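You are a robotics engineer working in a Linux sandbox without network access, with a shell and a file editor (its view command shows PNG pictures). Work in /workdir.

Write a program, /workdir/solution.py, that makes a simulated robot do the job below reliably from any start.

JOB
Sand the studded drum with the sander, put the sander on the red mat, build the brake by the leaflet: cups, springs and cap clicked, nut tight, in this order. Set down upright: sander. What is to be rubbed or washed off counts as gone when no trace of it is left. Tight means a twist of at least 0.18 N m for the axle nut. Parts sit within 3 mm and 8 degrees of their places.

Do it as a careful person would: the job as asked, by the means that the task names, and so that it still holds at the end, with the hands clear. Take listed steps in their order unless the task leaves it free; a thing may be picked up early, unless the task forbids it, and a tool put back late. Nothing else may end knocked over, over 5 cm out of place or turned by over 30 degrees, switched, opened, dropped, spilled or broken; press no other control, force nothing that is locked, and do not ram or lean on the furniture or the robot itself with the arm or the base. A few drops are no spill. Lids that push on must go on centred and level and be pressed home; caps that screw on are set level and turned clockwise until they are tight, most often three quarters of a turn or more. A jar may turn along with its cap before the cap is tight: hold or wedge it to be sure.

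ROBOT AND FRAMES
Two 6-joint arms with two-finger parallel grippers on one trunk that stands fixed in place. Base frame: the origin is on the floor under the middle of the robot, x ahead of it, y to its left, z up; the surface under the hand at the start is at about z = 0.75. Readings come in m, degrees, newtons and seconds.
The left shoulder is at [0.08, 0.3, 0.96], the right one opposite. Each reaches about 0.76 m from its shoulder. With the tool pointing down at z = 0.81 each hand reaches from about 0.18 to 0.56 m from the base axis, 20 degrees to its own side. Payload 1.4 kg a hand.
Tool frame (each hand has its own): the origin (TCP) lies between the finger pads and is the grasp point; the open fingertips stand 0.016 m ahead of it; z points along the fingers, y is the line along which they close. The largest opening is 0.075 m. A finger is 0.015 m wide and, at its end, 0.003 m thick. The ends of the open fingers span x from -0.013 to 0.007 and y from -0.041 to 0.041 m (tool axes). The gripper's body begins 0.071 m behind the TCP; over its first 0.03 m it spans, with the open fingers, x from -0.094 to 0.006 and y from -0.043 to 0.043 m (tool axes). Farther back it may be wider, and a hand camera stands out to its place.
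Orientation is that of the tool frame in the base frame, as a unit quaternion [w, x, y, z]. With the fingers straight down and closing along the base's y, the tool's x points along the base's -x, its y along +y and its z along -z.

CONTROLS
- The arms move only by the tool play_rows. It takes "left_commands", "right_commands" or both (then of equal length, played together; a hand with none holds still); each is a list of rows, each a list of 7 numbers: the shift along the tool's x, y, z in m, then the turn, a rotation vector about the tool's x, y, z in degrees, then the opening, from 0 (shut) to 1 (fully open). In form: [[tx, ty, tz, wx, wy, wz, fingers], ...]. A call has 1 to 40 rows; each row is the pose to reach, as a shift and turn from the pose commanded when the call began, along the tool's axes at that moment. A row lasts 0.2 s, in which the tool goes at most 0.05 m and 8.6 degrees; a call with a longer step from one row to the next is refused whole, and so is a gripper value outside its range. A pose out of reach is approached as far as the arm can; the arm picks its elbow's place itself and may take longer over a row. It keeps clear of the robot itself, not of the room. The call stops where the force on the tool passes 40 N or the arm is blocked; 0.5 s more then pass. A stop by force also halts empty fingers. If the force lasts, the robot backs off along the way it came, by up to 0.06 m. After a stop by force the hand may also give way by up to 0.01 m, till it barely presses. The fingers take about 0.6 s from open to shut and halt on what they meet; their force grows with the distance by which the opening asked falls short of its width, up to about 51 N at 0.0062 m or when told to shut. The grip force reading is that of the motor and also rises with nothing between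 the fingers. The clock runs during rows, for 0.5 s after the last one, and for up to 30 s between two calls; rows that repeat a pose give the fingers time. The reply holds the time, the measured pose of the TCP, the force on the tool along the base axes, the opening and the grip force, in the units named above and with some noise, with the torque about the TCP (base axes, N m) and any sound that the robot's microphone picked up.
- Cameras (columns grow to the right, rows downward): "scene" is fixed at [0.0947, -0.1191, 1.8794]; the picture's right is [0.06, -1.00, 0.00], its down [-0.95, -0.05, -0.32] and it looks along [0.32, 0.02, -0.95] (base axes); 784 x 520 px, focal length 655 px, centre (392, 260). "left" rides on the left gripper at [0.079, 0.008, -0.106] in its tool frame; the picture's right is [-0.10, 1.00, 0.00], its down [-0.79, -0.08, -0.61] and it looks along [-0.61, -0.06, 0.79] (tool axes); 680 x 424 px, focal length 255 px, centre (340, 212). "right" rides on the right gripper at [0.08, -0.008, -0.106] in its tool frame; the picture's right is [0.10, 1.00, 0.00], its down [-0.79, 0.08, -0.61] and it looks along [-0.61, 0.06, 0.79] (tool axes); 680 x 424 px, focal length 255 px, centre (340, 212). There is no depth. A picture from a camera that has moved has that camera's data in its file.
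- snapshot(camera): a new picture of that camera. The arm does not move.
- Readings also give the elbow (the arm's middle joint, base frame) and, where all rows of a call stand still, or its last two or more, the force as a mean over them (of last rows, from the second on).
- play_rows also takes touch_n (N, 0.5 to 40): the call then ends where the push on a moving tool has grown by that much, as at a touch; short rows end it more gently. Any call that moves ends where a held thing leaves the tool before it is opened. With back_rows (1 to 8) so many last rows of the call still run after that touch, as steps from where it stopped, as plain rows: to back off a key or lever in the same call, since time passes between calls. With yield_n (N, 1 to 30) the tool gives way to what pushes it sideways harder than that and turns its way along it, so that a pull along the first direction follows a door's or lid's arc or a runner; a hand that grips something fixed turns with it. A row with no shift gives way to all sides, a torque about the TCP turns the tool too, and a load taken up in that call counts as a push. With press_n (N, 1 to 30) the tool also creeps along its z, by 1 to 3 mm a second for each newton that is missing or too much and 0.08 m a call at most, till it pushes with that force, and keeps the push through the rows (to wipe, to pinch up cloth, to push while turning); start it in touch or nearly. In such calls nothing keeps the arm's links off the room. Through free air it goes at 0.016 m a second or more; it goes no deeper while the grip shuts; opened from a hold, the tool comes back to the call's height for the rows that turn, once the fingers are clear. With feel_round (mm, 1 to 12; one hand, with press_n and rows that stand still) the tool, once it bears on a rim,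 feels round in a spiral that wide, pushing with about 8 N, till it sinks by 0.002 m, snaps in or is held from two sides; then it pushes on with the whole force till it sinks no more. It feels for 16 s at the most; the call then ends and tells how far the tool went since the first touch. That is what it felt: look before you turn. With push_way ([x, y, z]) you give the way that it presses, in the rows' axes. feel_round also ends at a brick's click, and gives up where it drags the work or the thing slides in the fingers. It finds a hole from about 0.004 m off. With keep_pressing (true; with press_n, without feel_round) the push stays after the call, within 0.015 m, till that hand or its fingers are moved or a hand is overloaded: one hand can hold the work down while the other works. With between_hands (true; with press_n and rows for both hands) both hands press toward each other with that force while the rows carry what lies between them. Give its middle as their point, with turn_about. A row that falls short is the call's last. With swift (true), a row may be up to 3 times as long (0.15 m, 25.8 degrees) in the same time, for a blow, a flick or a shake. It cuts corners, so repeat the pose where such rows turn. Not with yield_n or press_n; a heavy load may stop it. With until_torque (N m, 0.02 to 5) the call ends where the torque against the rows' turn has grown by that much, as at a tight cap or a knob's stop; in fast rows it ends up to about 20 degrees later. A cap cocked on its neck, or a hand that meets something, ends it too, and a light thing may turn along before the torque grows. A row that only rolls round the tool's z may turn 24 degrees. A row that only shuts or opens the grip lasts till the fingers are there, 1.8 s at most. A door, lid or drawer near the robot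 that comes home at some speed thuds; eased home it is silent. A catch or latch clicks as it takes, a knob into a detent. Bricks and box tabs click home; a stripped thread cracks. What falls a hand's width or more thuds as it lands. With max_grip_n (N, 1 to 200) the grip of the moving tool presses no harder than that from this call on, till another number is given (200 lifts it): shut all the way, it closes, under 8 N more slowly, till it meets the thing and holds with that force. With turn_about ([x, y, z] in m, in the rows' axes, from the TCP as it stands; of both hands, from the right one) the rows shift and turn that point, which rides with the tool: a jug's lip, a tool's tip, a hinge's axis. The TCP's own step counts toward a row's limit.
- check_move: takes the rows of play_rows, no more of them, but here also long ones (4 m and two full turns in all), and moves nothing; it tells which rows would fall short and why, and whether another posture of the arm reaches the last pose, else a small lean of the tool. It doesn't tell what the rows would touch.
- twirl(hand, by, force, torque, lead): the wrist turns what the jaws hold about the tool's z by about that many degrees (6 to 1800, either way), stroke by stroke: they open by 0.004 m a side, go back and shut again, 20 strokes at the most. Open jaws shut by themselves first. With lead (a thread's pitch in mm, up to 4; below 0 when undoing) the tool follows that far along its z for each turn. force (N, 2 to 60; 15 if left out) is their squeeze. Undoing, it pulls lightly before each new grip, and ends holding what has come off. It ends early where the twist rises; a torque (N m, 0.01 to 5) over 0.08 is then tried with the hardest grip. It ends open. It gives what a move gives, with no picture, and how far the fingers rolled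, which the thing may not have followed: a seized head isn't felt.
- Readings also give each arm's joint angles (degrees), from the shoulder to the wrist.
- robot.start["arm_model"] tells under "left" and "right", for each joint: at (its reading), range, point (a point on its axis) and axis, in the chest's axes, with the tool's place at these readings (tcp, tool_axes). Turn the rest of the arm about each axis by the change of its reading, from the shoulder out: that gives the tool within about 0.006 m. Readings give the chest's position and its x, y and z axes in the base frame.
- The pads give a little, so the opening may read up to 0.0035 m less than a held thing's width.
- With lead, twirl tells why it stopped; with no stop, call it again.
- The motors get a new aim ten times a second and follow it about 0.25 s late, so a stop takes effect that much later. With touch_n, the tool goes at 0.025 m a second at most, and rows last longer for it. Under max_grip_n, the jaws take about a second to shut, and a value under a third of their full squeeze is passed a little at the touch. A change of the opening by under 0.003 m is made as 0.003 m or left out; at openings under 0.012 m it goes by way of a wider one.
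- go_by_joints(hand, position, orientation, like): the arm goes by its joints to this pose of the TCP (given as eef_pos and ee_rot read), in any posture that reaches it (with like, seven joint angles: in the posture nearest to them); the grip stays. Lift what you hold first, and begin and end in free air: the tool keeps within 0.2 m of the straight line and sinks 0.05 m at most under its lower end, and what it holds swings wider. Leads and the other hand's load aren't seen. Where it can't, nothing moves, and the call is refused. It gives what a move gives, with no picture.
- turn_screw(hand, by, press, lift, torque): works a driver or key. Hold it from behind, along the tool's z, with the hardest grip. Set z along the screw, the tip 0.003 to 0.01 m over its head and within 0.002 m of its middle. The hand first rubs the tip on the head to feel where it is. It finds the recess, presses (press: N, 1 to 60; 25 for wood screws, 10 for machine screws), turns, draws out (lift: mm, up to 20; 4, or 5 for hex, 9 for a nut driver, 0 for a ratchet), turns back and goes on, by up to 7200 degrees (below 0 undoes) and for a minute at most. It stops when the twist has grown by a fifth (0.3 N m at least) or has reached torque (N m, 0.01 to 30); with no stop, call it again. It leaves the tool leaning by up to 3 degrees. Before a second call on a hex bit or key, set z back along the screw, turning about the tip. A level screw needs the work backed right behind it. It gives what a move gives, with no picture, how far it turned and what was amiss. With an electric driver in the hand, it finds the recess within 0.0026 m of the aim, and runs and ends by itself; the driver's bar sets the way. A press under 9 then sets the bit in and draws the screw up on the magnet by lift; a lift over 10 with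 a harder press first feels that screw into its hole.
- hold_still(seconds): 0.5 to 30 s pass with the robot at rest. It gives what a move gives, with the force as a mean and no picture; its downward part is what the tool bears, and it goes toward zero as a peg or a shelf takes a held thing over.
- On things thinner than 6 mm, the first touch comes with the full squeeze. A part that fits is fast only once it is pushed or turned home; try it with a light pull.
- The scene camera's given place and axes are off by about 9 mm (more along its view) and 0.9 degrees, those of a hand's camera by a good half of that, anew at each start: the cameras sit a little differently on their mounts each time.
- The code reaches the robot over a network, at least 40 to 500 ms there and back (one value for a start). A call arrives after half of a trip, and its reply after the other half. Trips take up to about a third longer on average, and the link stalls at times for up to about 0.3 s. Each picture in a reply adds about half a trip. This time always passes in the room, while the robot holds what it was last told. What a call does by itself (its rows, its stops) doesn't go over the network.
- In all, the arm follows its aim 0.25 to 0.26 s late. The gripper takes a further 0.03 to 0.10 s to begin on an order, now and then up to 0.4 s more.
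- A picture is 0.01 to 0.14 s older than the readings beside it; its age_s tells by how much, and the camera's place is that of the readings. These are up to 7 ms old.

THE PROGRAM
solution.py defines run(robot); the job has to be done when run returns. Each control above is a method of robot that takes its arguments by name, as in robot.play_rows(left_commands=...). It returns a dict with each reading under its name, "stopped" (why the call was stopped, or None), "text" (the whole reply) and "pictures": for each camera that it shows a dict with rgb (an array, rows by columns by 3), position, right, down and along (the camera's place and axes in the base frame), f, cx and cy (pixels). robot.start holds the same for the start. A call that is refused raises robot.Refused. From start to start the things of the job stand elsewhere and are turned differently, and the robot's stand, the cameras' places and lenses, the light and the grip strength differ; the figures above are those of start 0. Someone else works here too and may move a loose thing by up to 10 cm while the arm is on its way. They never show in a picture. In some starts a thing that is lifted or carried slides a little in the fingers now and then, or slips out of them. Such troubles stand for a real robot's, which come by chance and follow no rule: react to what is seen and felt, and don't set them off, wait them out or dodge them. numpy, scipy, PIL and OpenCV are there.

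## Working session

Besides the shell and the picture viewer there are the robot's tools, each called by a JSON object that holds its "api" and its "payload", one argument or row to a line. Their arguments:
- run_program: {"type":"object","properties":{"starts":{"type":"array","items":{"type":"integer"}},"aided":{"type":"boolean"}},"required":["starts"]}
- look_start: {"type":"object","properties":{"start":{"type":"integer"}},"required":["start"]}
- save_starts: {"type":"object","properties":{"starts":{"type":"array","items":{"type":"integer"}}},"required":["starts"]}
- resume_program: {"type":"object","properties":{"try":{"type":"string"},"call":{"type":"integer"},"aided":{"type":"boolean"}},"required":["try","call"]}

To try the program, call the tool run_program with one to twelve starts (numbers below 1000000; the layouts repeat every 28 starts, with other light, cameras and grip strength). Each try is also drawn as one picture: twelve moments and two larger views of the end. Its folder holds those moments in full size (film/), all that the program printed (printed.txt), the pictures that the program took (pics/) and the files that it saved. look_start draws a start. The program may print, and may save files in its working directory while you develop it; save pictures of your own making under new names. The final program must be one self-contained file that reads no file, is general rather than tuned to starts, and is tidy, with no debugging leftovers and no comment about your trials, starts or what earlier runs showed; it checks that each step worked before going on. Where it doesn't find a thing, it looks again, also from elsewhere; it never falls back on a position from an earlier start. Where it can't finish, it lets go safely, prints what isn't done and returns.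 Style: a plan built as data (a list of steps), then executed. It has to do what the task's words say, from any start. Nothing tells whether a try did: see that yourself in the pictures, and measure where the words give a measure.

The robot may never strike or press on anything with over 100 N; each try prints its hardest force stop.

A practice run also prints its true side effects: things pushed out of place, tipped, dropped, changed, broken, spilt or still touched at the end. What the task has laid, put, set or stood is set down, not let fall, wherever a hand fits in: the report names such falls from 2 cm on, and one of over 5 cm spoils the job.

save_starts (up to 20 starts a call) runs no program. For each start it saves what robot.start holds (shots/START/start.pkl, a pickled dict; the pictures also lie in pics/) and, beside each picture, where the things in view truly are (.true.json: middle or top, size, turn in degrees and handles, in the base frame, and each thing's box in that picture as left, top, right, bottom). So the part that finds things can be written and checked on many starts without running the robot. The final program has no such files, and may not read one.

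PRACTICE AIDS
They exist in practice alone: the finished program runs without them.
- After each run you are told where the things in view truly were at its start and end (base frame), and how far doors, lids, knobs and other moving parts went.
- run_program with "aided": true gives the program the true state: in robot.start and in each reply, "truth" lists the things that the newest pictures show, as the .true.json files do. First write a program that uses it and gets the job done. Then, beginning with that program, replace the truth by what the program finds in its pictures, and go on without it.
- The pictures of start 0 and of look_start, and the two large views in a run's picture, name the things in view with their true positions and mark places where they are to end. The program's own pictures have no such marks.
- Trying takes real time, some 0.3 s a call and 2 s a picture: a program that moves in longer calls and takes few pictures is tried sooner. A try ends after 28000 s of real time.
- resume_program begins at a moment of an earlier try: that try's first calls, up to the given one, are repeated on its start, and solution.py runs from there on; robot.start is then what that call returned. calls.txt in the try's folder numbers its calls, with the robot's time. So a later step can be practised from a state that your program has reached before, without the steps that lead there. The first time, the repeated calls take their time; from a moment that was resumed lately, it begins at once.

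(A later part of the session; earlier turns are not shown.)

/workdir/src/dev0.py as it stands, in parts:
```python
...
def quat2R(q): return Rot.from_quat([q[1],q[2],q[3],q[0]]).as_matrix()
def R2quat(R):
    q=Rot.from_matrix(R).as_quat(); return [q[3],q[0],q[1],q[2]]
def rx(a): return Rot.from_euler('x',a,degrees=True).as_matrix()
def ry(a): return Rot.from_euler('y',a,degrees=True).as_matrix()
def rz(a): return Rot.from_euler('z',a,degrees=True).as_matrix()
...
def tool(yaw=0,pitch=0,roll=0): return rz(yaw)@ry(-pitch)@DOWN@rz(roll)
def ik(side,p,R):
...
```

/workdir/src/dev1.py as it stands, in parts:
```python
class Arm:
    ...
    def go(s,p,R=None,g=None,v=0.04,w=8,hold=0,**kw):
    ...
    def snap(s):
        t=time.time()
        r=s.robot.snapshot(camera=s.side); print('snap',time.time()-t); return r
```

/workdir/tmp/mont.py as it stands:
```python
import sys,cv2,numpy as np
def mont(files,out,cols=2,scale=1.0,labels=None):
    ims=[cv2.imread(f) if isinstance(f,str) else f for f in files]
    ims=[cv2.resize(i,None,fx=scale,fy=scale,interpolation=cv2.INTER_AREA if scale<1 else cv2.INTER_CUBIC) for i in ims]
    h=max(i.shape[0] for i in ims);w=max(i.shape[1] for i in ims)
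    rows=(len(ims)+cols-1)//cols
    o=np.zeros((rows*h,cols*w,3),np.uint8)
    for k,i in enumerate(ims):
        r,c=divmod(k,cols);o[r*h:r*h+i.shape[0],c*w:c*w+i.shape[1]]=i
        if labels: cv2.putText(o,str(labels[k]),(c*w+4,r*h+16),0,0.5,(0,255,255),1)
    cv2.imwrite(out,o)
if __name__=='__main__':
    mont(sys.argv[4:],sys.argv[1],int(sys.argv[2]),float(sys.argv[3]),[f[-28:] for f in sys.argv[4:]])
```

View /workdir/tmp/m1.png

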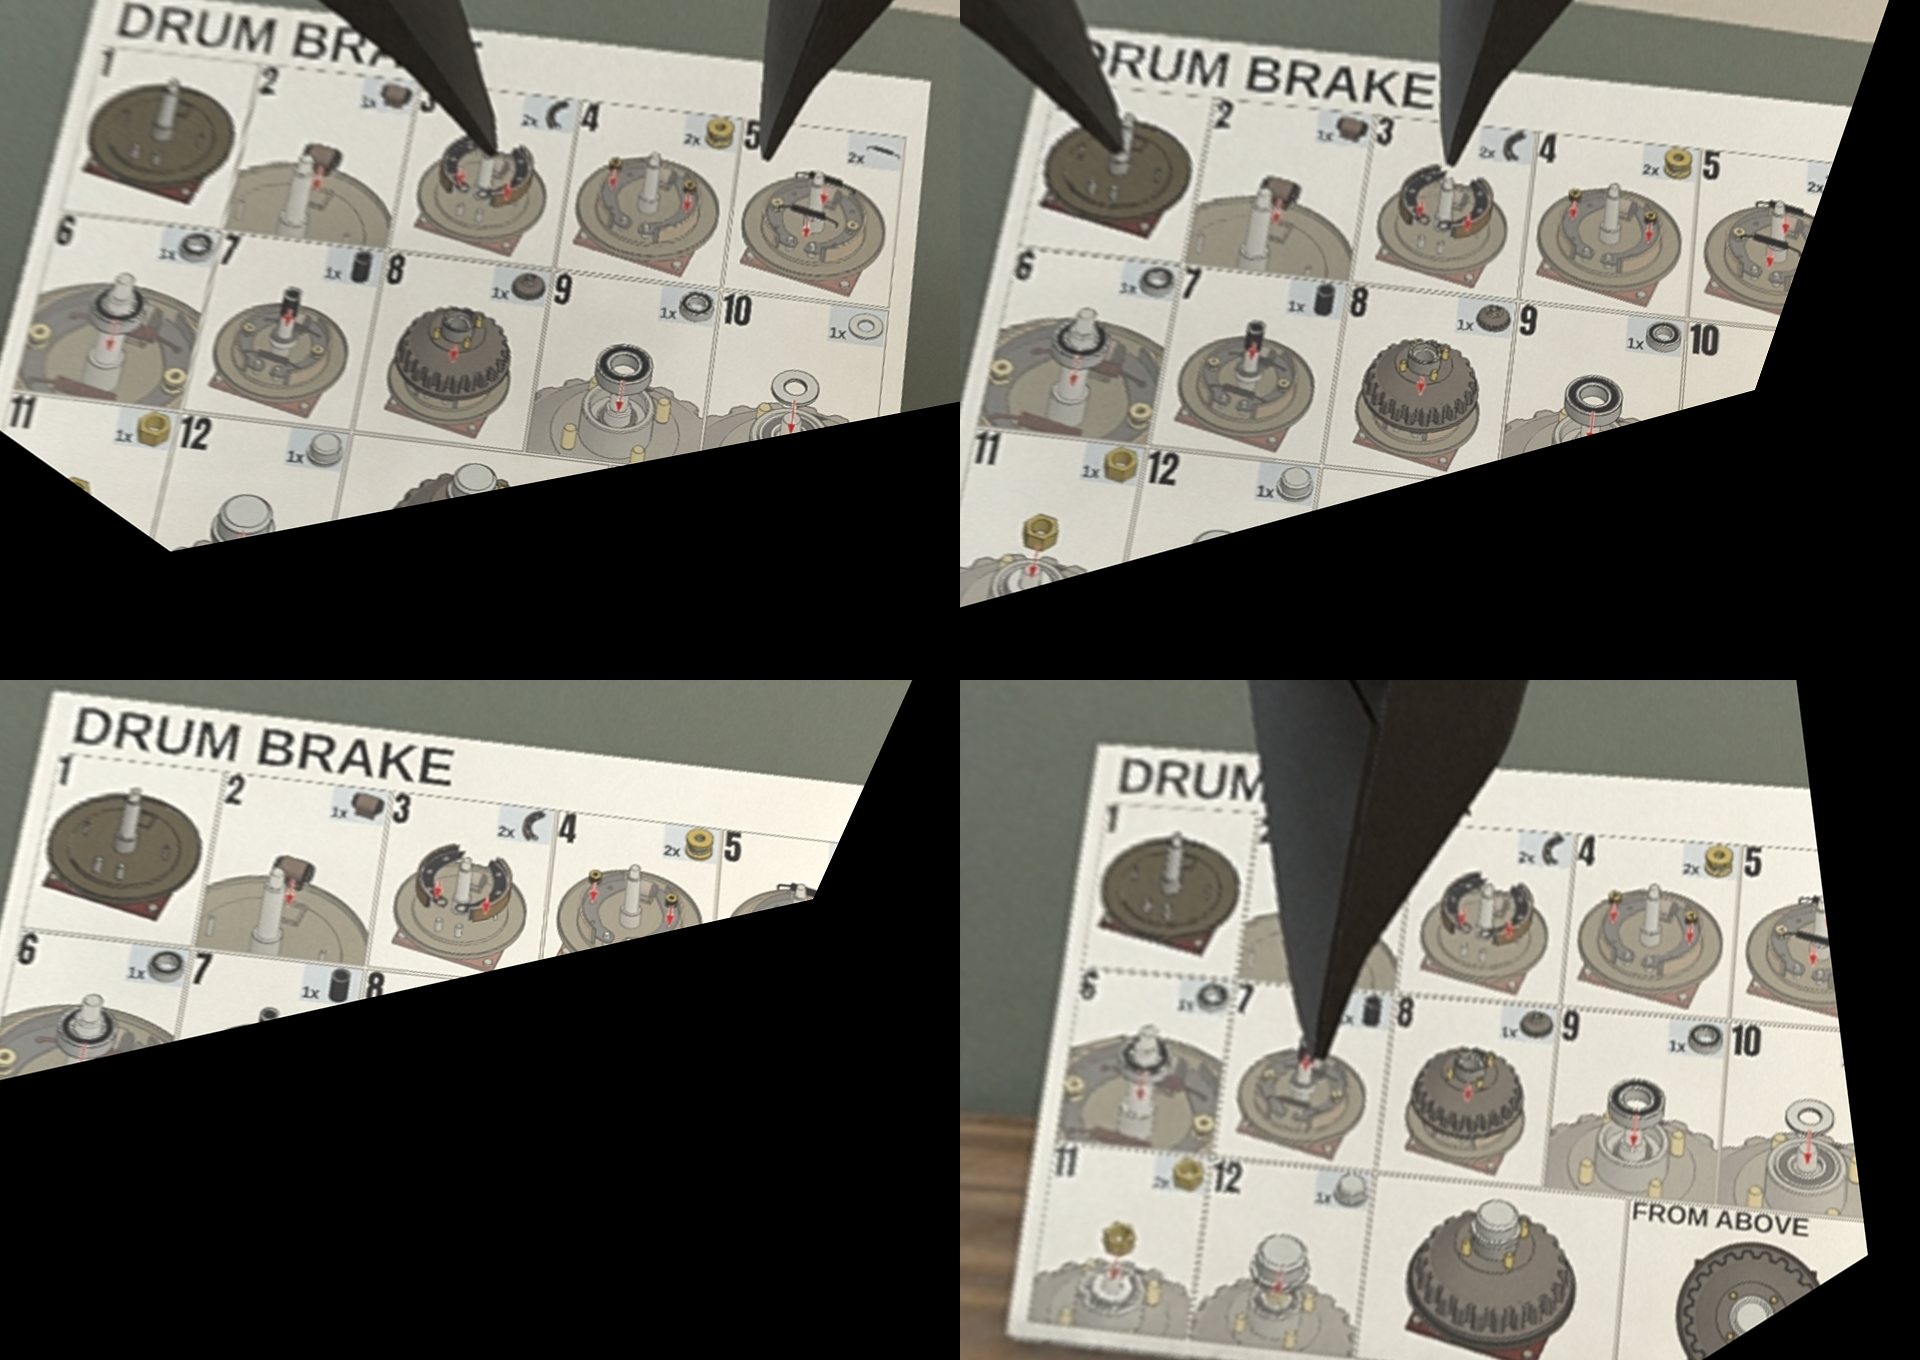

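```bash
cd /workdir; cat > tmp/run1.py <<'E'
def lookpose(side,target,dist,elev,az=None,roll=0,off=15):
    # camera looks at target from dist, ray 'elev' deg from vertical; target sits 'off' deg above picture centre
    s=1 if side=='left' else -1
    if az is None: az=np.degrees(np.arctan2(target[1]-0.3*s,target[0]-0.06))
    R=tool(az,elev+off-38,roll)
    ray=R@np.array([-np.sin(np.radians(38-off)),0,np.cos(np.radians(38-off))])
    c=np.array(target)-dist*ray
    return c-R@np.array([0.079,0.008*s,-0.106]),R
PL=[0.562,0.016,0.79]
POS=[]
for d,e,az,o in [(0.25,45,None,15),(0.2,55,None,15),(0.2,35,None,25),(0.19,30,None,25),(0.2,45,-60,15),(0.2,45,-80,15),(0.22,70,None,15),(0.25,75,-50,15),(0.2,45,0,15)]:
    POS.append(lookpose('left',PL,d,e,az,0,o))
def run(robot):
    L=Arm(robot,'left'); Rr=Arm(robot,'right')
    r=L.go([0.4,0.3,0.96],tool(0,10))
    for p,R in POS:
        if ik('left',p,R) is None or p[2]<0.82: continue
        L.go(L.p*[1,1,0]+[0,0,max(L.p[2],0.95)])
        L.go(p*[1,1,0]+[0,0,max(p[2],0.95)],R)
        L.go(p,R,hold=1); r=L.snap()
    L.go(L.p*[1,1,0]+[0,0,max(L.p[2],0.95)])
    L.go([0.4,0.3,0.9],tool(0,10))
    for t in [[0.465,0.161,0.76],[0.464,0.366,0.76],[0.343,0.332,0.756],[0.555,0.267,0.754],[0.629,0.152,0.763],[0.601,0.418,0.765]]:
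        for d,e,o in [(0.2,40,10),(0.17,55,5)]:
            p,R=lookpose('left',t,d,e,None,0,o)
            if ik('left',p,R) is None: continue
            L.go(p,R,hold=1); L.snap()
        L.go(L.p+[0,0,0.05])
    r=robot.snapshot(camera='scene')
E
cat src/dev0.py src/dev1.py tmp/run1.py > solution.py
python3 - <<'E'
from solution import *
np.set_printoptions(precision=3,suppress=True)
for p,R in POS:
    print(p,ik('left',p,R))
for t in [[0.465,0.161,0.76],[0.464,0.366,0.76],[0.343,0.332,0.756],[0.555,0.267,0.754],[0.629,0.152,0.763],[0.601,0.418,0.765]]:
    for d,e,o in [(0.2,40,10),(0.17,55,5)]:
        p,R=lookpose('left',t,d,e,None,0,o);print(p,ik('left',p,R))
E
```

```text
[0.503 0.04  0.898] [30.431 46.498 58.251 53.254 90.349  0.865]
[0.523 0.029 0.857] [30.443 43.809 75.287 28.908 90.501  0.801]
[0.557 0.01  0.885] None
[0.568 0.003 0.876] None
[0.541 0.037 0.863] [ 27.499  62.806  35.768  62.61   78.388 -30.57 ]
[0.549 0.043 0.863] None
[0.492 0.046 0.851] [ 30.617  29.103 109.426  -5.523  90.818   0.763]
[0.486 0.095 0.852] [ 19.311  24.873 118.54  -11.157  66.286 -20.072]
[0.534 0.008 0.863] [ 32.863  69.476  22.639  69.14  101.729  30.921]
[0.435 0.163 0.826] [20.068 33.355 96.341 38.306 90.234  1.1  ]
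[0.438 0.162 0.789] [ 20.148  31.021 111.545  15.439  90.451   1.117]
[0.436 0.353 0.826] [ -8.099  29.703 102.236  36.063  90.245   1.154]
[0.439 0.354 0.789] [ -8.011  27.831 116.871  13.303  90.475   1.175]
[0.315 0.321 0.822] [ -4.716   6.622 135.348  26.035  90.361   1.698]
[0.318 0.321 0.785] [ -4.518   7.12  148.273   2.619  90.724   1.793]
[0.525 0.261 0.82 ] [ 4.778 48.515 71.524 47.963 90.2    0.943]
[0.528 0.261 0.783] [ 4.837 43.929 90.319 23.755 90.383  0.948]
[0.599 0.152 0.829] None
[0.602 0.151 0.792] [15.428 66.643 44.76  46.599 90.318  0.787]
[0.574 0.404 0.831] [-11.444  68.751  30.581  68.669  90.179   0.841]
[0.577 0.405 0.794] [-11.398  55.547  65.8    36.655  90.339   0.84 ]
```

```bash
cd /workdir; sed -i 's/^for d,e,az,o in .*/for d,e,az,o in [(0.25,45,None,15),(0.23,55,None,15),(0.24,40,None,20),(0.25,45,-65,15),(0.23,70,None,15),(0.25,75,-50,15),(0.25,45,5,15),(0.25,60,-90,15)]:/' tmp/run1.py; cat src/dev0.py src/dev1.py tmp/run1.py > solution.py
```

```text
(no output)
```

{"api": "run_program", "payload": {
  "starts": [0],
  "aided": true
}}

```text
start 0: the program ran to its end; ended at 76 s after 64 calls; force stops 0; side effects: none; picture: runs/005_start0/film.png
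truly, at the start (base frame, m): sander middle [0.367, -0.126, 0.768], turned -90.0 degrees; studded drum middle [0.523, -0.371, 0.798], turned 101.0 degrees; red mat top [0.36, -0.32, 0.755], turned -90.0 degrees; wheel cylinder middle [0.629, 0.152, 0.763], turned 180.0 degrees; relined shoe middle [0.464, 0.366, 0.764], turned 89.0 degrees; wheel bearing middle [0.477, 0.453, 0.756], turned 87.0 degrees; relined shoe middle [0.465, 0.161, 0.764], turned -76.0 degrees; wheel bearing middle [0.388, -0.208, 0.756], turned 142.0 degrees; spacer tube middle [0.457, 0.276, 0.772], turned 149.0 degrees; axle washer middle [0.365, -0.015, 0.763], turned -90.0 degrees; hold-down cup middle [0.32, 0.405, 0.756], turned -104.0 degrees; hold-down cup middle [0.343, 0.332, 0.756], turned -99.0 degrees; return spring middle [0.555, 0.267, 0.754], turned -125.0 degrees; return spring middle [0.724, 0.267, 0.754], turned -31.0 degrees; axle nut middle [0.465, -0.121, 0.756], turned -44.0 degrees; dust cap middle [0.601, 0.418, 0.765], turned -26.0 degrees
truly, at the end (base frame, m): sander middle [0.367, -0.126, 0.768], turned -90.0 degrees; studded drum middle [0.523, -0.371, 0.798], turned 101.0 degrees; red mat top [0.36, -0.32, 0.755], turned -90.0 degrees; wheel cylinder middle [0.629, 0.152, 0.763], turned 180.0 degrees; relined shoe middle [0.471, 0.369, 0.764], turned 88.0 degrees; wheel bearing middle [0.477, 0.453, 0.756], turned 87.0 degrees; relined shoe middle [0.465, 0.161, 0.764], turned -76.0 degrees; wheel bearing middle [0.388, -0.208, 0.756], turned 142.0 degrees; spacer tube middle [0.457, 0.276, 0.772], turned 149.0 degrees; axle washer middle [0.365, -0.015, 0.763], turned -90.0 degrees; hold-down cup middle [0.32, 0.405, 0.756], turned -104.0 degrees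; hold-down cup middle [0.343, 0.332, 0.756], turned -99.0 degrees; return spring middle [0.555, 0.267, 0.754], turned -125.0 degrees; return spring middle [0.724, 0.267, 0.754], turned -31.0 degrees; axle nut middle [0.465, -0.121, 0.756], turned -44.0 degrees; dust cap middle [0.601, 0.418, 0.765], turned -26.0 degrees
 err [ 5.2 -3.2  7.4] [-0.8 -4.1  1.1] F [-3.3, 0.5, -0.2] None [] 39.0 1.59
left go [0.554  0.1056 0.8779] err [ 0.  -2.3 -5.8] [ 0.1 -0.4  0.9] F [4.1, -1.4, 1.5] None [] 40.4 0.6
snap 0.6489133834838867
left go [0.554  0.1056 0.95  ] err [ 5.6 -2.7 -1.2] [-0.6 -3.3  0.9] F [-1.4, 0.4, -0.5] None [] 42.0 0.63
left go [0.4 0.3 0.9] err [-1.9 -5.  -9.6] [-1.  -1.  -0.1] F [2.5, -0.4, -1.0] None [] 45.1 1.62
left go [0.4347 0.1629 0.826 ] err [-3.2 -3.9 -0.3] [-0.9 -1.1  0.8] F [-2.5, 1.0, -0.4] None [] 46.9 0.85
snap 0.5023624897003174
left go [0.4375 0.162  0.7888] err [ 0.1 -4.2 -7.4] [-0.7 -0.7  0.9] F [4.4, -1.0, -1.3] None [] 48.6 0.71
snap 0.49622654914855957
left go [0.4375 0.162  0.8388] err [ -4.3  -2.2 -14.4] [-0.6 -0.3  0.8] F [-0.3, 0.5, -1.3] None [] 50.1 0.62
left go [0.4364 0.3534 0.826 ] err [-3.1 -1.4 -4.6] [-0.1 -2.   0.7] F [-0.8, -0.5, -0.3] None [] 52.2 0.99
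snap 0.7163355350494385
left go [0.4393 0.3539 0.7888] err [3.2 1.5 6.4] [ 0.4 -2.1  0.9] F [-3.6, -0.7, 9.8] None [] 53.9 0.9
snap 0.6275498867034912
left go [0.4393 0.3539 0.8388] err [ -6.8  -1.3 -14.5] [0.1 0.  0.8] F [0.1, -0.5, -3.0] None [] 55.5 0.96
left go [0.3148 0.3208 0.822 ] err [ 1.7 -2.5 -9.8] [-0.2 -1.6  0.4] F [1.2, 0.3, -1.4] None [] 57.2 0.85
snap 0.642594575881958
left go [0.3178 0.3211 0.7848] err [ 1.8 -3.6 -4.2] [-0.6 -1.8  0.4] F [0.1, 1.4, 0.7] None [] 59.1 0.87
snap 0.5564117431640625
left go [0.3178 0.3211 0.8348] err [ -5.8  -4.  -11.6] [-0.8 -0.6  0.6] F [-0.1, 0.2, -2.4] None [] 60.6 0.58
left go [0.5253 0.261  0.82  ] err [-0.5 -0.6  2. ] [-0.6 -2.6  1.7] F [-0.3, 0.0, 0.4] None [] 62.8 1.05
snap 0.6018679141998291
left go [0.5282 0.2608 0.7828] err [ -4.   -1.6 -10.5] [-0.6 -0.1  1.3] F [2.1, -0.4, -0.4] None [] 64.5 0.71
snap 0.5304305553436279
left go [0.5282 0.2608 0.8328] err [ -7.5  -1.1 -12.9] [-0.7 -0.1  1.2] F [1.0, -0.3, -0.6] None [] 66.0 0.6
left go [0.6015 0.1509 0.7918] err [1.3 0.3 7.6] [-1.3 -2.4  1.4] F [-4.8, 1.1, 0.5] None [] 67.8 0.84
snap 0.5806148052215576
left go [0.6015 0.1509 0.8418] err [-2.1  1.4 -4. ] [-0.8 -0.9  1.4] F [-6.6, 2.8, -1.6] None [] 69.5 0.67
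left go [0.5741 0.404  0.831 ] err [-2.7  0.2  1.9] [-0.3 -2.   1. ] F [-6.9, -2.1, -1.4] None [] 71.9 1.05
snap 0.47576284408569336
left go [0.577  0.4046 0.7938] err [ -5.5  -2.8 -12.5] [-1.  -0.   0.6] F [0.4, 0.6, -0.8] None [] 73.7 0.69
snap 0.5605216026306152
left go [0.577  0.4046 0.8438] err [ -6.4  -1.4 -15.4] [-1.  -0.   0.7] F [4.2, 0.9, -0.5] None [] 75.2 0.55
```

```bash
cd /workdir; ls runs/005_start0/pics/; python3 - <<'E'
import sys,glob; sys.path.insert(0,'tmp')
from mont import *
fs=sorted(glob.glob('runs/005_start0/pics/*left.png'))[1:]
print(fs)
mont([cv2.imread(f)[::-1,::-1][160:424,140:540] for f in fs[:8]],'tmp/m1.png',2,2.4,[f[-12:] for f in fs])
E
```

```text
000_left.json
000_left.png
000_right.json
000_right.png
000_scene.json
000_scene.png
006_left.json
006_left.png
010_left.json
010_left.png
015_left.json
015_left.png
020_left.json
020_left.png
025_left.json
025_left.png
029_left.json
029_left.png
034_left.json
034_left.png
039_left.json
039_left.png
044_left.json
044_left.png
047_left.json
047_left.png
051_left.json
051_left.png
053_left.json
053_left.png
057_left.json
057_left.png
059_left.json
059_left.png
063_left.json
063_left.png
065_left.json
065_left.png
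069_left.json
069_left.png
072_left.json
072_left.png
075_left.json
075_left.png
077_scene.json
077_scene.png
['runs/005_start0/pics/006_left.png', 'runs/005_start0/pics/010_left.png', 'runs/005_start0/pics/015_left.png', 'runs/005_start0/pics/020_left.png', 'runs/005_start0/pics/025_left.png', 'runs/005_start0/pics/029_left.png', 'runs/005_start0/pics/034_left.png', 'runs/005_start0/pics/039_left.png', 'runs/005_start0/pics/044_left.png', 'runs/005_start0/pics/047_left.png', 'runs/005_start0/pics/051_left.png', 'runs/005_start0/pics/053_left.png', 'runs/005_start0/pics/057_left.png', 'runs/005_start0/pics/059_left.png', 'runs/005_start0/pics/063_left.png', 'runs/005_start0/pics/065_left.png', 'runs/005_start0/pics/069_left.png', 'runs/005_start0/pics/072_left.png', 'runs/005_start0/pics/075_left.png']
```

View /workdir/tmp/m1.png

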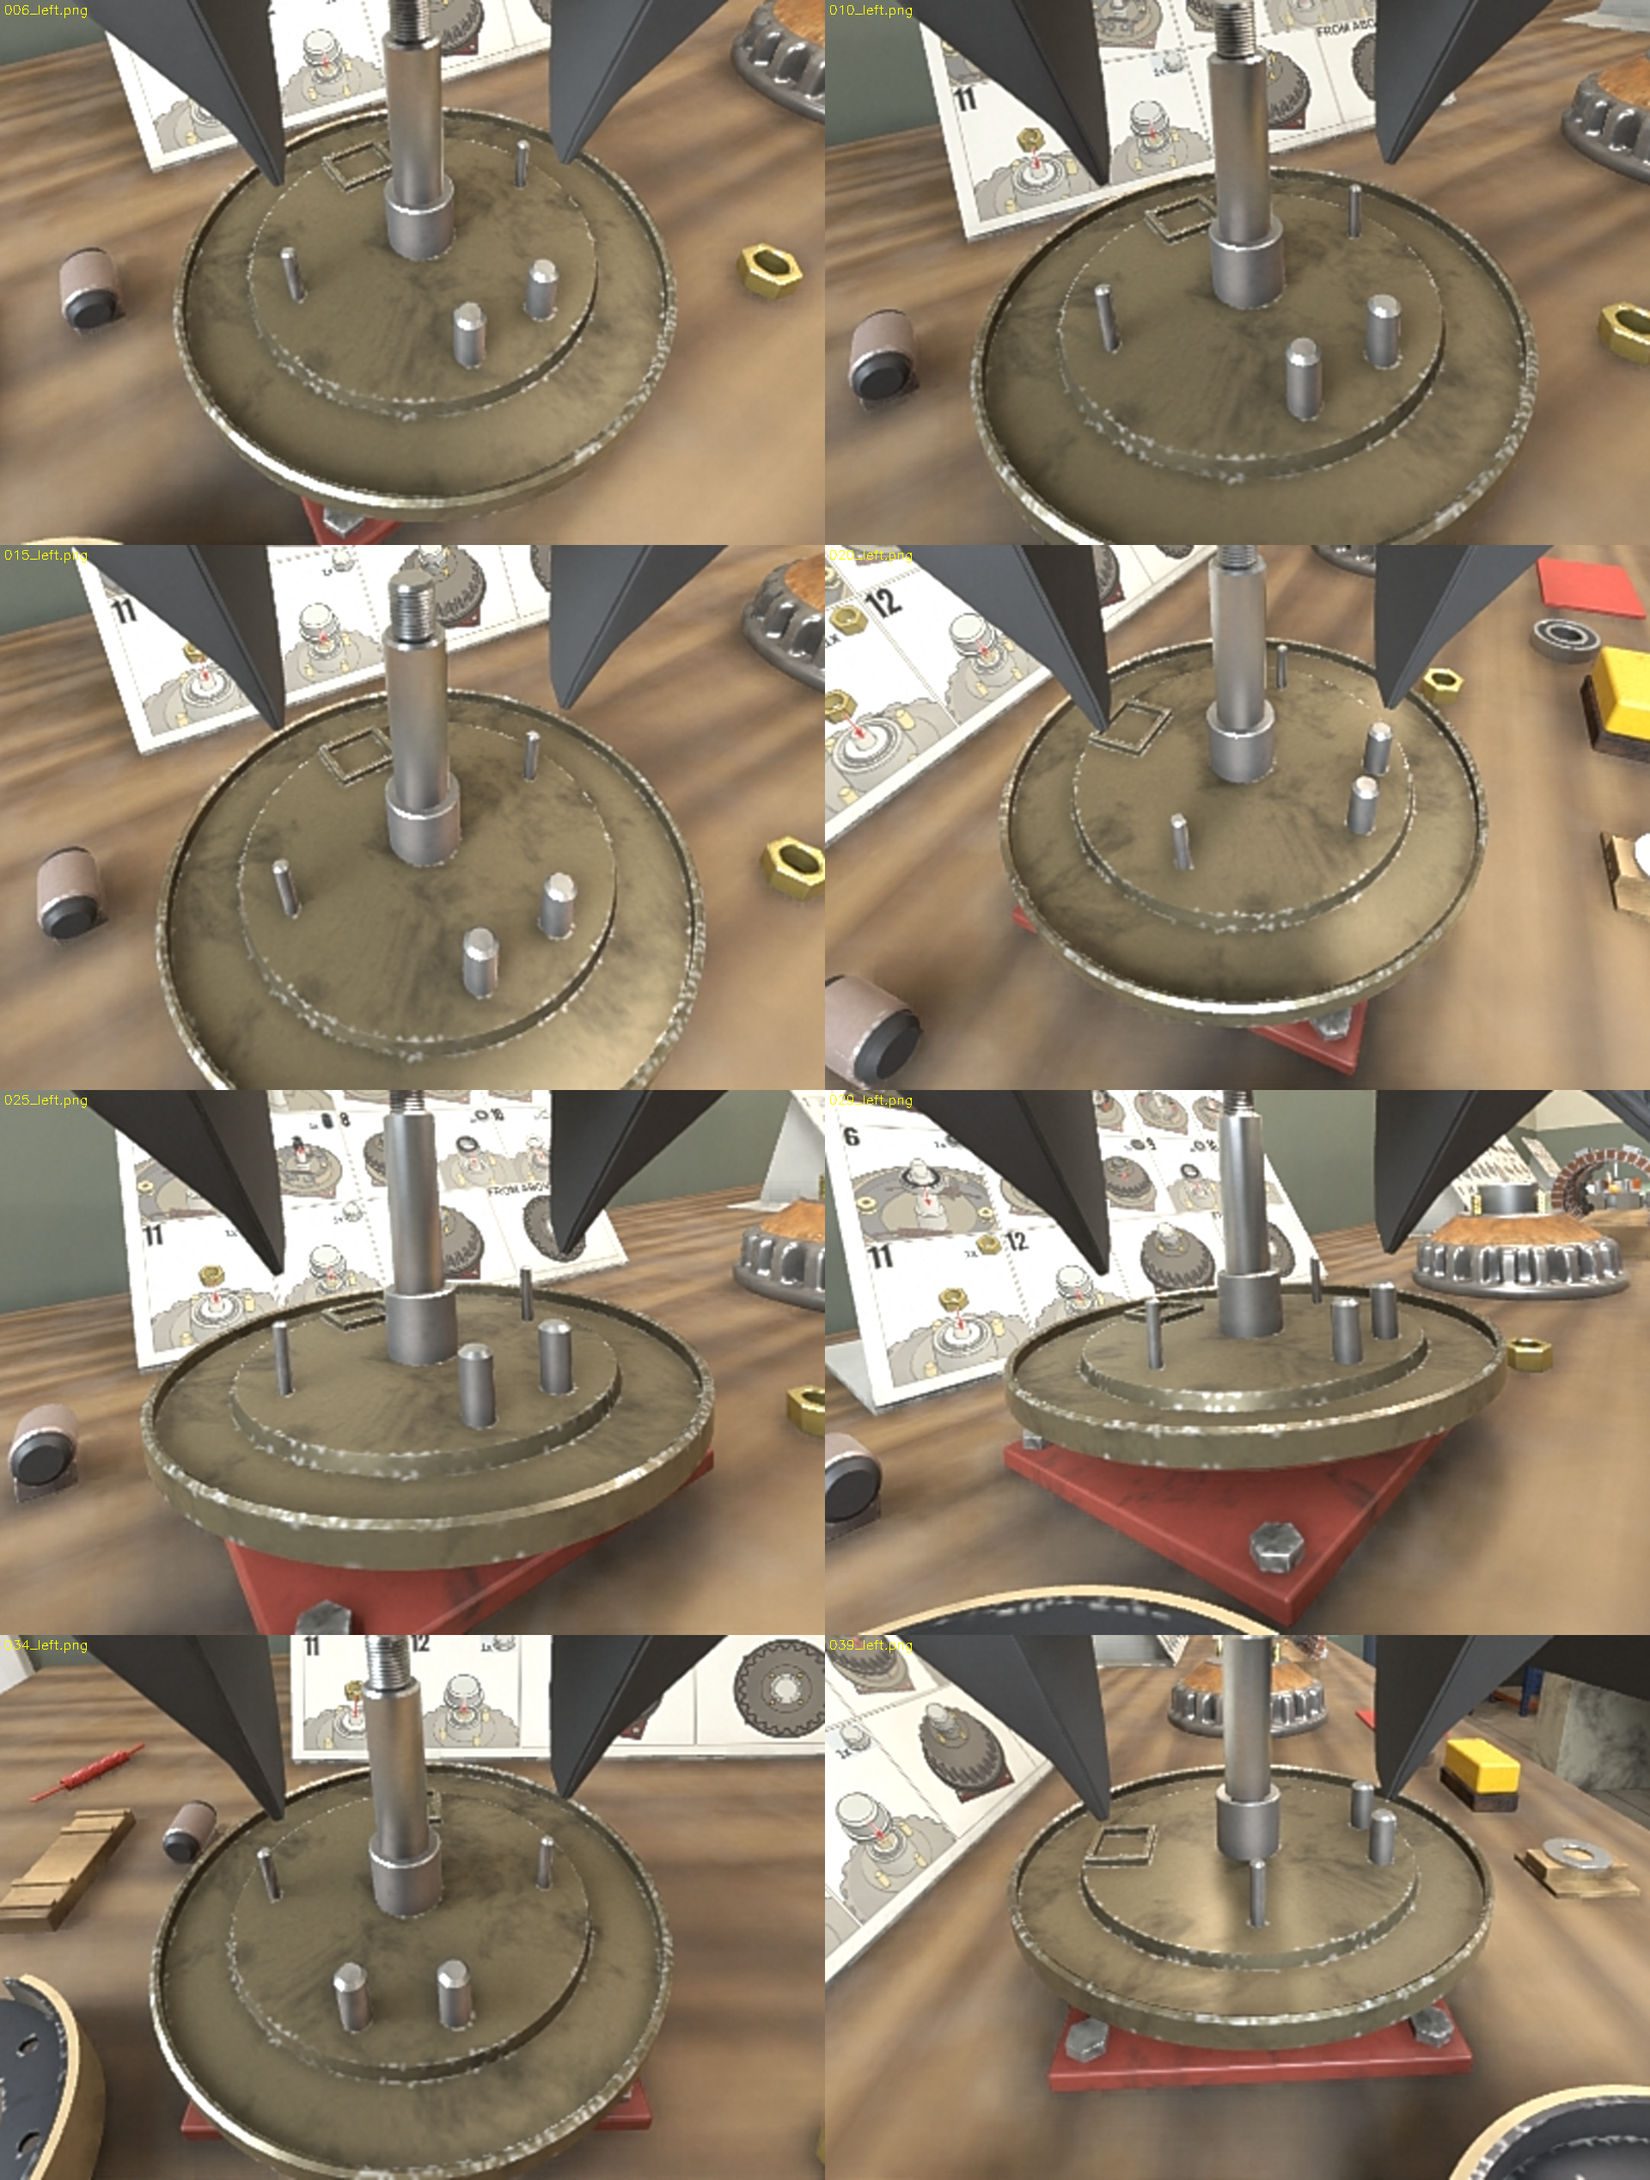

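```bash
cd /workdir; python3 - <<'E'
import sys,glob; sys.path.insert(0,'tmp')
from mont import *
fs=sorted(glob.glob('runs/005_start0/pics/*left.png'))[9:]
mont([cv2.imread(f)[::-1,::-1][180:340,220:460] for f in fs[:12]],'tmp/m1.png',3,2.6,[f[-12:] for f in fs])
E
```

```text
(no output)
```

View /workdir/tmp/m1.png

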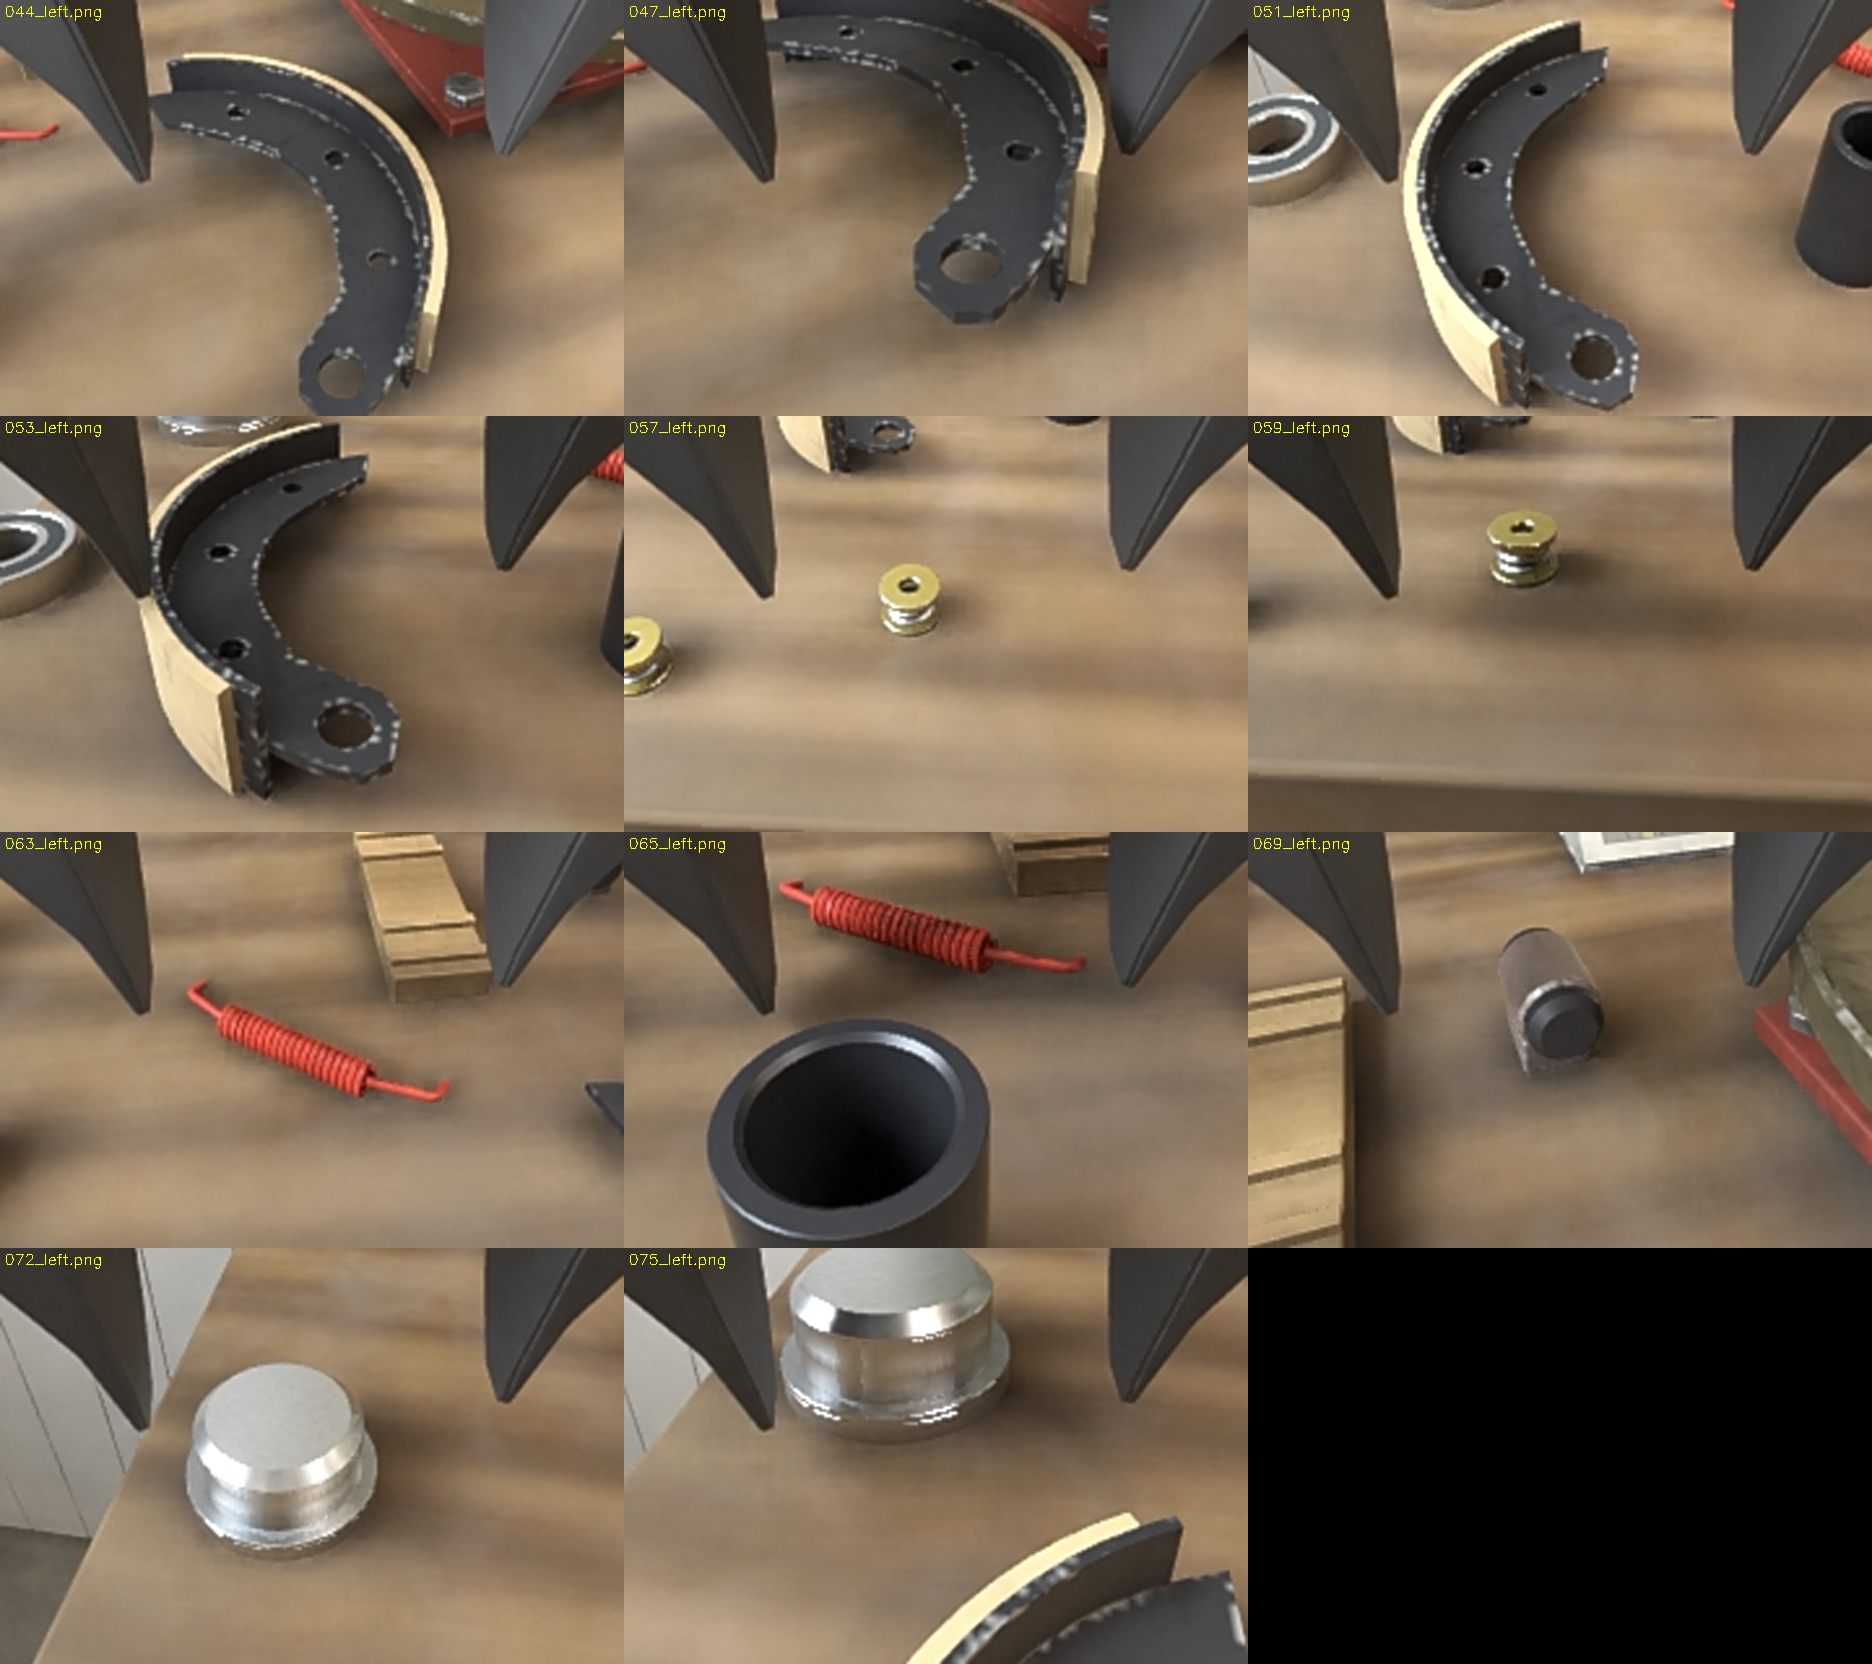

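```bash
cd /workdir; cat >> src/dev0.py <<'E'
def fk(side,q):
    s=1 if side=='left' else -1
    a,q2,q3,q4,b,c=-s*q[0],q[1],q[2],q[3],s*(90-q[4]),-s*q[5]
    S=q2+q3+q4; e=np.radians(q2+q3-13.78); t=np.radians(q2); u=np.radians(S)
    r=0.02+0.264*np.sin(t)+0.2523*np.sin(e)+0.074*np.sin(u); h=0.264*np.cos(t)+0.2523*np.cos(e)+0.074*np.cos(u)
    R=rz(a)@ry(S)@rx(b)@rz(c)
    return np.array([0.06,0.3*s,0.96])+rz(a)@[r,0,h]+R@[0.044,0,0.1664],R
def lookpose(side,target,dist,elev,az=None,roll=0,off=15):
    s=1 if side=='left' else -1
    if az is None: az=np.degrees(np.arctan2(target[1]-0.3*s,target[0]-0.06))
    R=tool(az,elev+off-38,roll)
    ray=R@np.array([-np.sin(np.radians(38-off)),0,np.cos(np.radians(38-off))])
    c=np.array(target)-dist*ray
    return c-R@np.array([0.079,0.008*s,-0.106]),R
E
cat > src/dev1.py <<'E'
LOG=[]
def strip(r): return {k:v for k,v in r.items() if k not in('pictures','text')}
class Arm:
    def __init__(s,robot,side):
        s.robot=robot; s.side=side; s.last=robot.start
        s.p=np.array(robot.start[side+'_eef_pos']); s.R=quat2R(robot.start[side+'_ee_rot']); s.g=1.0
    def meas(s): return np.array(s.last[s.side+'_eef_pos']),quat2R(s.last[s.side+'_ee_rot'])
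    def go(s,p,R=None,g=None,v=0.04,w=8,hold=0,tag='',**kw):
        R=s.R if R is None else R; g=s.g if g is None else g
        d=s.R.T@(np.array(p)-s.p); rv=Rot.from_matrix(s.R.T@R).as_rotvec(degrees=True)
        n=max(1,int(np.ceil(max(np.linalg.norm(d)/v,np.linalg.norm(rv)/w))))
        rows=[list(d*k/n)+list(rv*k/n)+[g] for k in range(1,n+1)]
        rows+= [rows[-1]]*hold
        r=s.robot.play_rows(**{s.side+'_commands':[[float(x) for x in q] for q in rows]},**kw)
        s.last=r; s.p=np.array(p,float); s.R=R; s.g=g
        LOG.append(dict(kind='go',tag=tag,side=s.side,p=s.p,R=s.R,g=g,r=strip(r)))
        return r
    def joints(s,p,R,tag=''):
        r=s.robot.go_by_joints(hand=s.side,position=[float(x) for x in p],orientation=[float(x) for x in R2quat(R)])
        s.last=r; s.p=np.array(p,float); s.R=R
        LOG.append(dict(kind='joints',tag=tag,side=s.side,p=s.p,R=s.R,g=s.g,r=strip(r)))
        return r
    def snap(s,tag=''):
        r=s.robot.snapshot(camera=s.side); LOG.append(dict(kind='snap',tag=tag,side=s.side,p=s.p,R=s.R,g=s.g,r=strip(r),pic=r['pictures'][s.side])); return r
def save(): pickle.dump(LOG,open('log.pkl','wb'))
E
cat > tmp/run1.py <<'E'
def run(robot):
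    L=Arm(robot,'left')
    L.go([0.4,0.3,0.96],tool(0,10))
    p,R=lookpose('left',[0.562,0.016,0.79],0.25,50,None,0,15)
    L.go(p+[0,0,0.05],R); r=L.joints(p,R); print(r['text'])
    q0=ik('left',p,R)
    sg=np.array([1,1,-1,1,1,1])
    for k,a in enumerate(list(np.arange(0,3,.25))+list(np.arange(3,-3,-.25))+list(np.arange(-3,3.1,.5))):
        L.go(*fk('left',q0+a*sg*[.5,.5,.7,1.5,1,1]),tag='sweep')
        if k%3==0: L.snap('sweep')
    for k in range(3):
        r=robot.hold_still(seconds=2); LOG.append(dict(kind='hold',tag='hold',side='left',p=L.p,R=L.R,r=strip(r)))
    rng=np.random.default_rng(0)
    for k in range(30):
        L.go(*fk('left',q0+rng.normal(size=6)*[1,1,1,2,2,2]),tag='rand',hold=k%2*2)
    save()
E
cat src/dev0.py src/dev1.py tmp/run1.py > solution.py; python3 -c "
from solution import *
p,R=lookpose('left',[0.562,0.016,0.79],0.25,50,None,0,15); q=ik('left',p,R); print(p,q,fk('left',q)[0]-p,abs(fk('left',q)[1]-R).max())"
```

```text
[0.49452508 0.04498156 0.89211546] [30.47896611 38.62394301 74.26946061 40.10999019 90.44512804  0.8736644 ] [ 0.00000000e+00 -1.38777878e-17  0.00000000e+00] 4.440892098500626e-16
```

{"api": "run_program", "payload": {
  "starts": [0]
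}}

```text
start 0: the program ran to its end; ended at 103 s after 102 calls; force stops 0; side effects: none; picture: runs/006_start0/film.png
truly, at the start (base frame, m): sander middle [0.367, -0.126, 0.768], turned -90.0 degrees; studded drum middle [0.523, -0.371, 0.798], turned 101.0 degrees; red mat top [0.36, -0.32, 0.755], turned -90.0 degrees; wheel cylinder middle [0.629, 0.152, 0.763], turned 180.0 degrees; relined shoe middle [0.464, 0.366, 0.764], turned 89.0 degrees; wheel bearing middle [0.477, 0.453, 0.756], turned 87.0 degrees; relined shoe middle [0.465, 0.161, 0.764], turned -76.0 degrees; wheel bearing middle [0.388, -0.208, 0.756], turned 142.0 degrees; spacer tube middle [0.457, 0.276, 0.772], turned 149.0 degrees; axle washer middle [0.365, -0.015, 0.763], turned -90.0 degrees; hold-down cup middle [0.32, 0.405, 0.756], turned -104.0 degrees; hold-down cup middle [0.343, 0.332, 0.756], turned -99.0 degrees; return spring middle [0.555, 0.267, 0.754], turned -125.0 degrees; return spring middle [0.724, 0.267, 0.754], turned -31.0 degrees; axle nut middle [0.465, -0.121, 0.756], turned -44.0 degrees; dust cap middle [0.601, 0.418, 0.765], turned -26.0 degrees
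truly, at the end (base frame, m): sander middle [0.367, -0.126, 0.768], turned -90.0 degrees; studded drum middle [0.523, -0.371, 0.798], turned 101.0 degrees; red mat top [0.36, -0.32, 0.755], turned -90.0 degrees; wheel cylinder middle [0.629, 0.152, 0.763], turned 180.0 degrees; relined shoe middle [0.464, 0.366, 0.764], turned 89.0 degrees; wheel bearing middle [0.477, 0.453, 0.756], turned 87.0 degrees; relined shoe middle [0.465, 0.161, 0.764], turned -76.0 degrees; wheel bearing middle [0.388, -0.208, 0.756], turned 142.0 degrees; axle washer middle [0.365, -0.015, 0.763], turned -90.0 degrees; return spring middle [0.555, 0.267, 0.754], turned -125.0 degrees; return spring middle [0.724, 0.267, 0.754], turned -31.0 degrees; axle nut middle [0.465, -0.121, 0.756], turned -44.0 degrees; dust cap middle [0.601, 0.418, 0.765], turned -26.0 degrees; cork-lined disc middle [0.455, -0.55, 0.819], turned 0.0 degrees; cork-lined disc middle [0.455, -0.58, 0.819], turned 0.0 degrees; cork-lined disc middle [0.455, -0.61, 0.819], turned 0.0 degrees
clock: 4.3
left_eef_pos: [0.496, 0.0445, 0.9018]
left_ee_rot: [0.232, 0.244, 0.939, -0.065]
left_ft_force: [0.2, -1.2, 1.5]
left_wrist_torque: [0.02, 0.04, 0.02]
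left_opening: 0.075
left_grip_force: 0.1
left_joint angles: [30.3, 37.8, 0.0, 73.7, 40.6, 90.1, 1.2]
left_elbow: [0.2171, 0.2081, 1.1689]
right_eef_pos: [0.3978, -0.303, 0.8846]
right_ee_rot: [0.003, 0.002, 1.0, -0.006]
right_ft_force: [-0.3, 0.2, 0.1]
right_wrist_torque: [0.0, -0.02, -0.02]
right_opening: 0.075
right_grip_force: 0.1
right_joint angles: [-0.2, 26.6, 0.0, 93.5, 59.6, 90.7, 0.0]
right_elbow: [0.198, -0.3, 1.196]
chest position: [0.0001, 0.0002, 0.96]
chest axes: [[1.0, 0.0, 0.0], [0.0, 1.0, 0.0], [0.0, 0.0, 1.0]]
```

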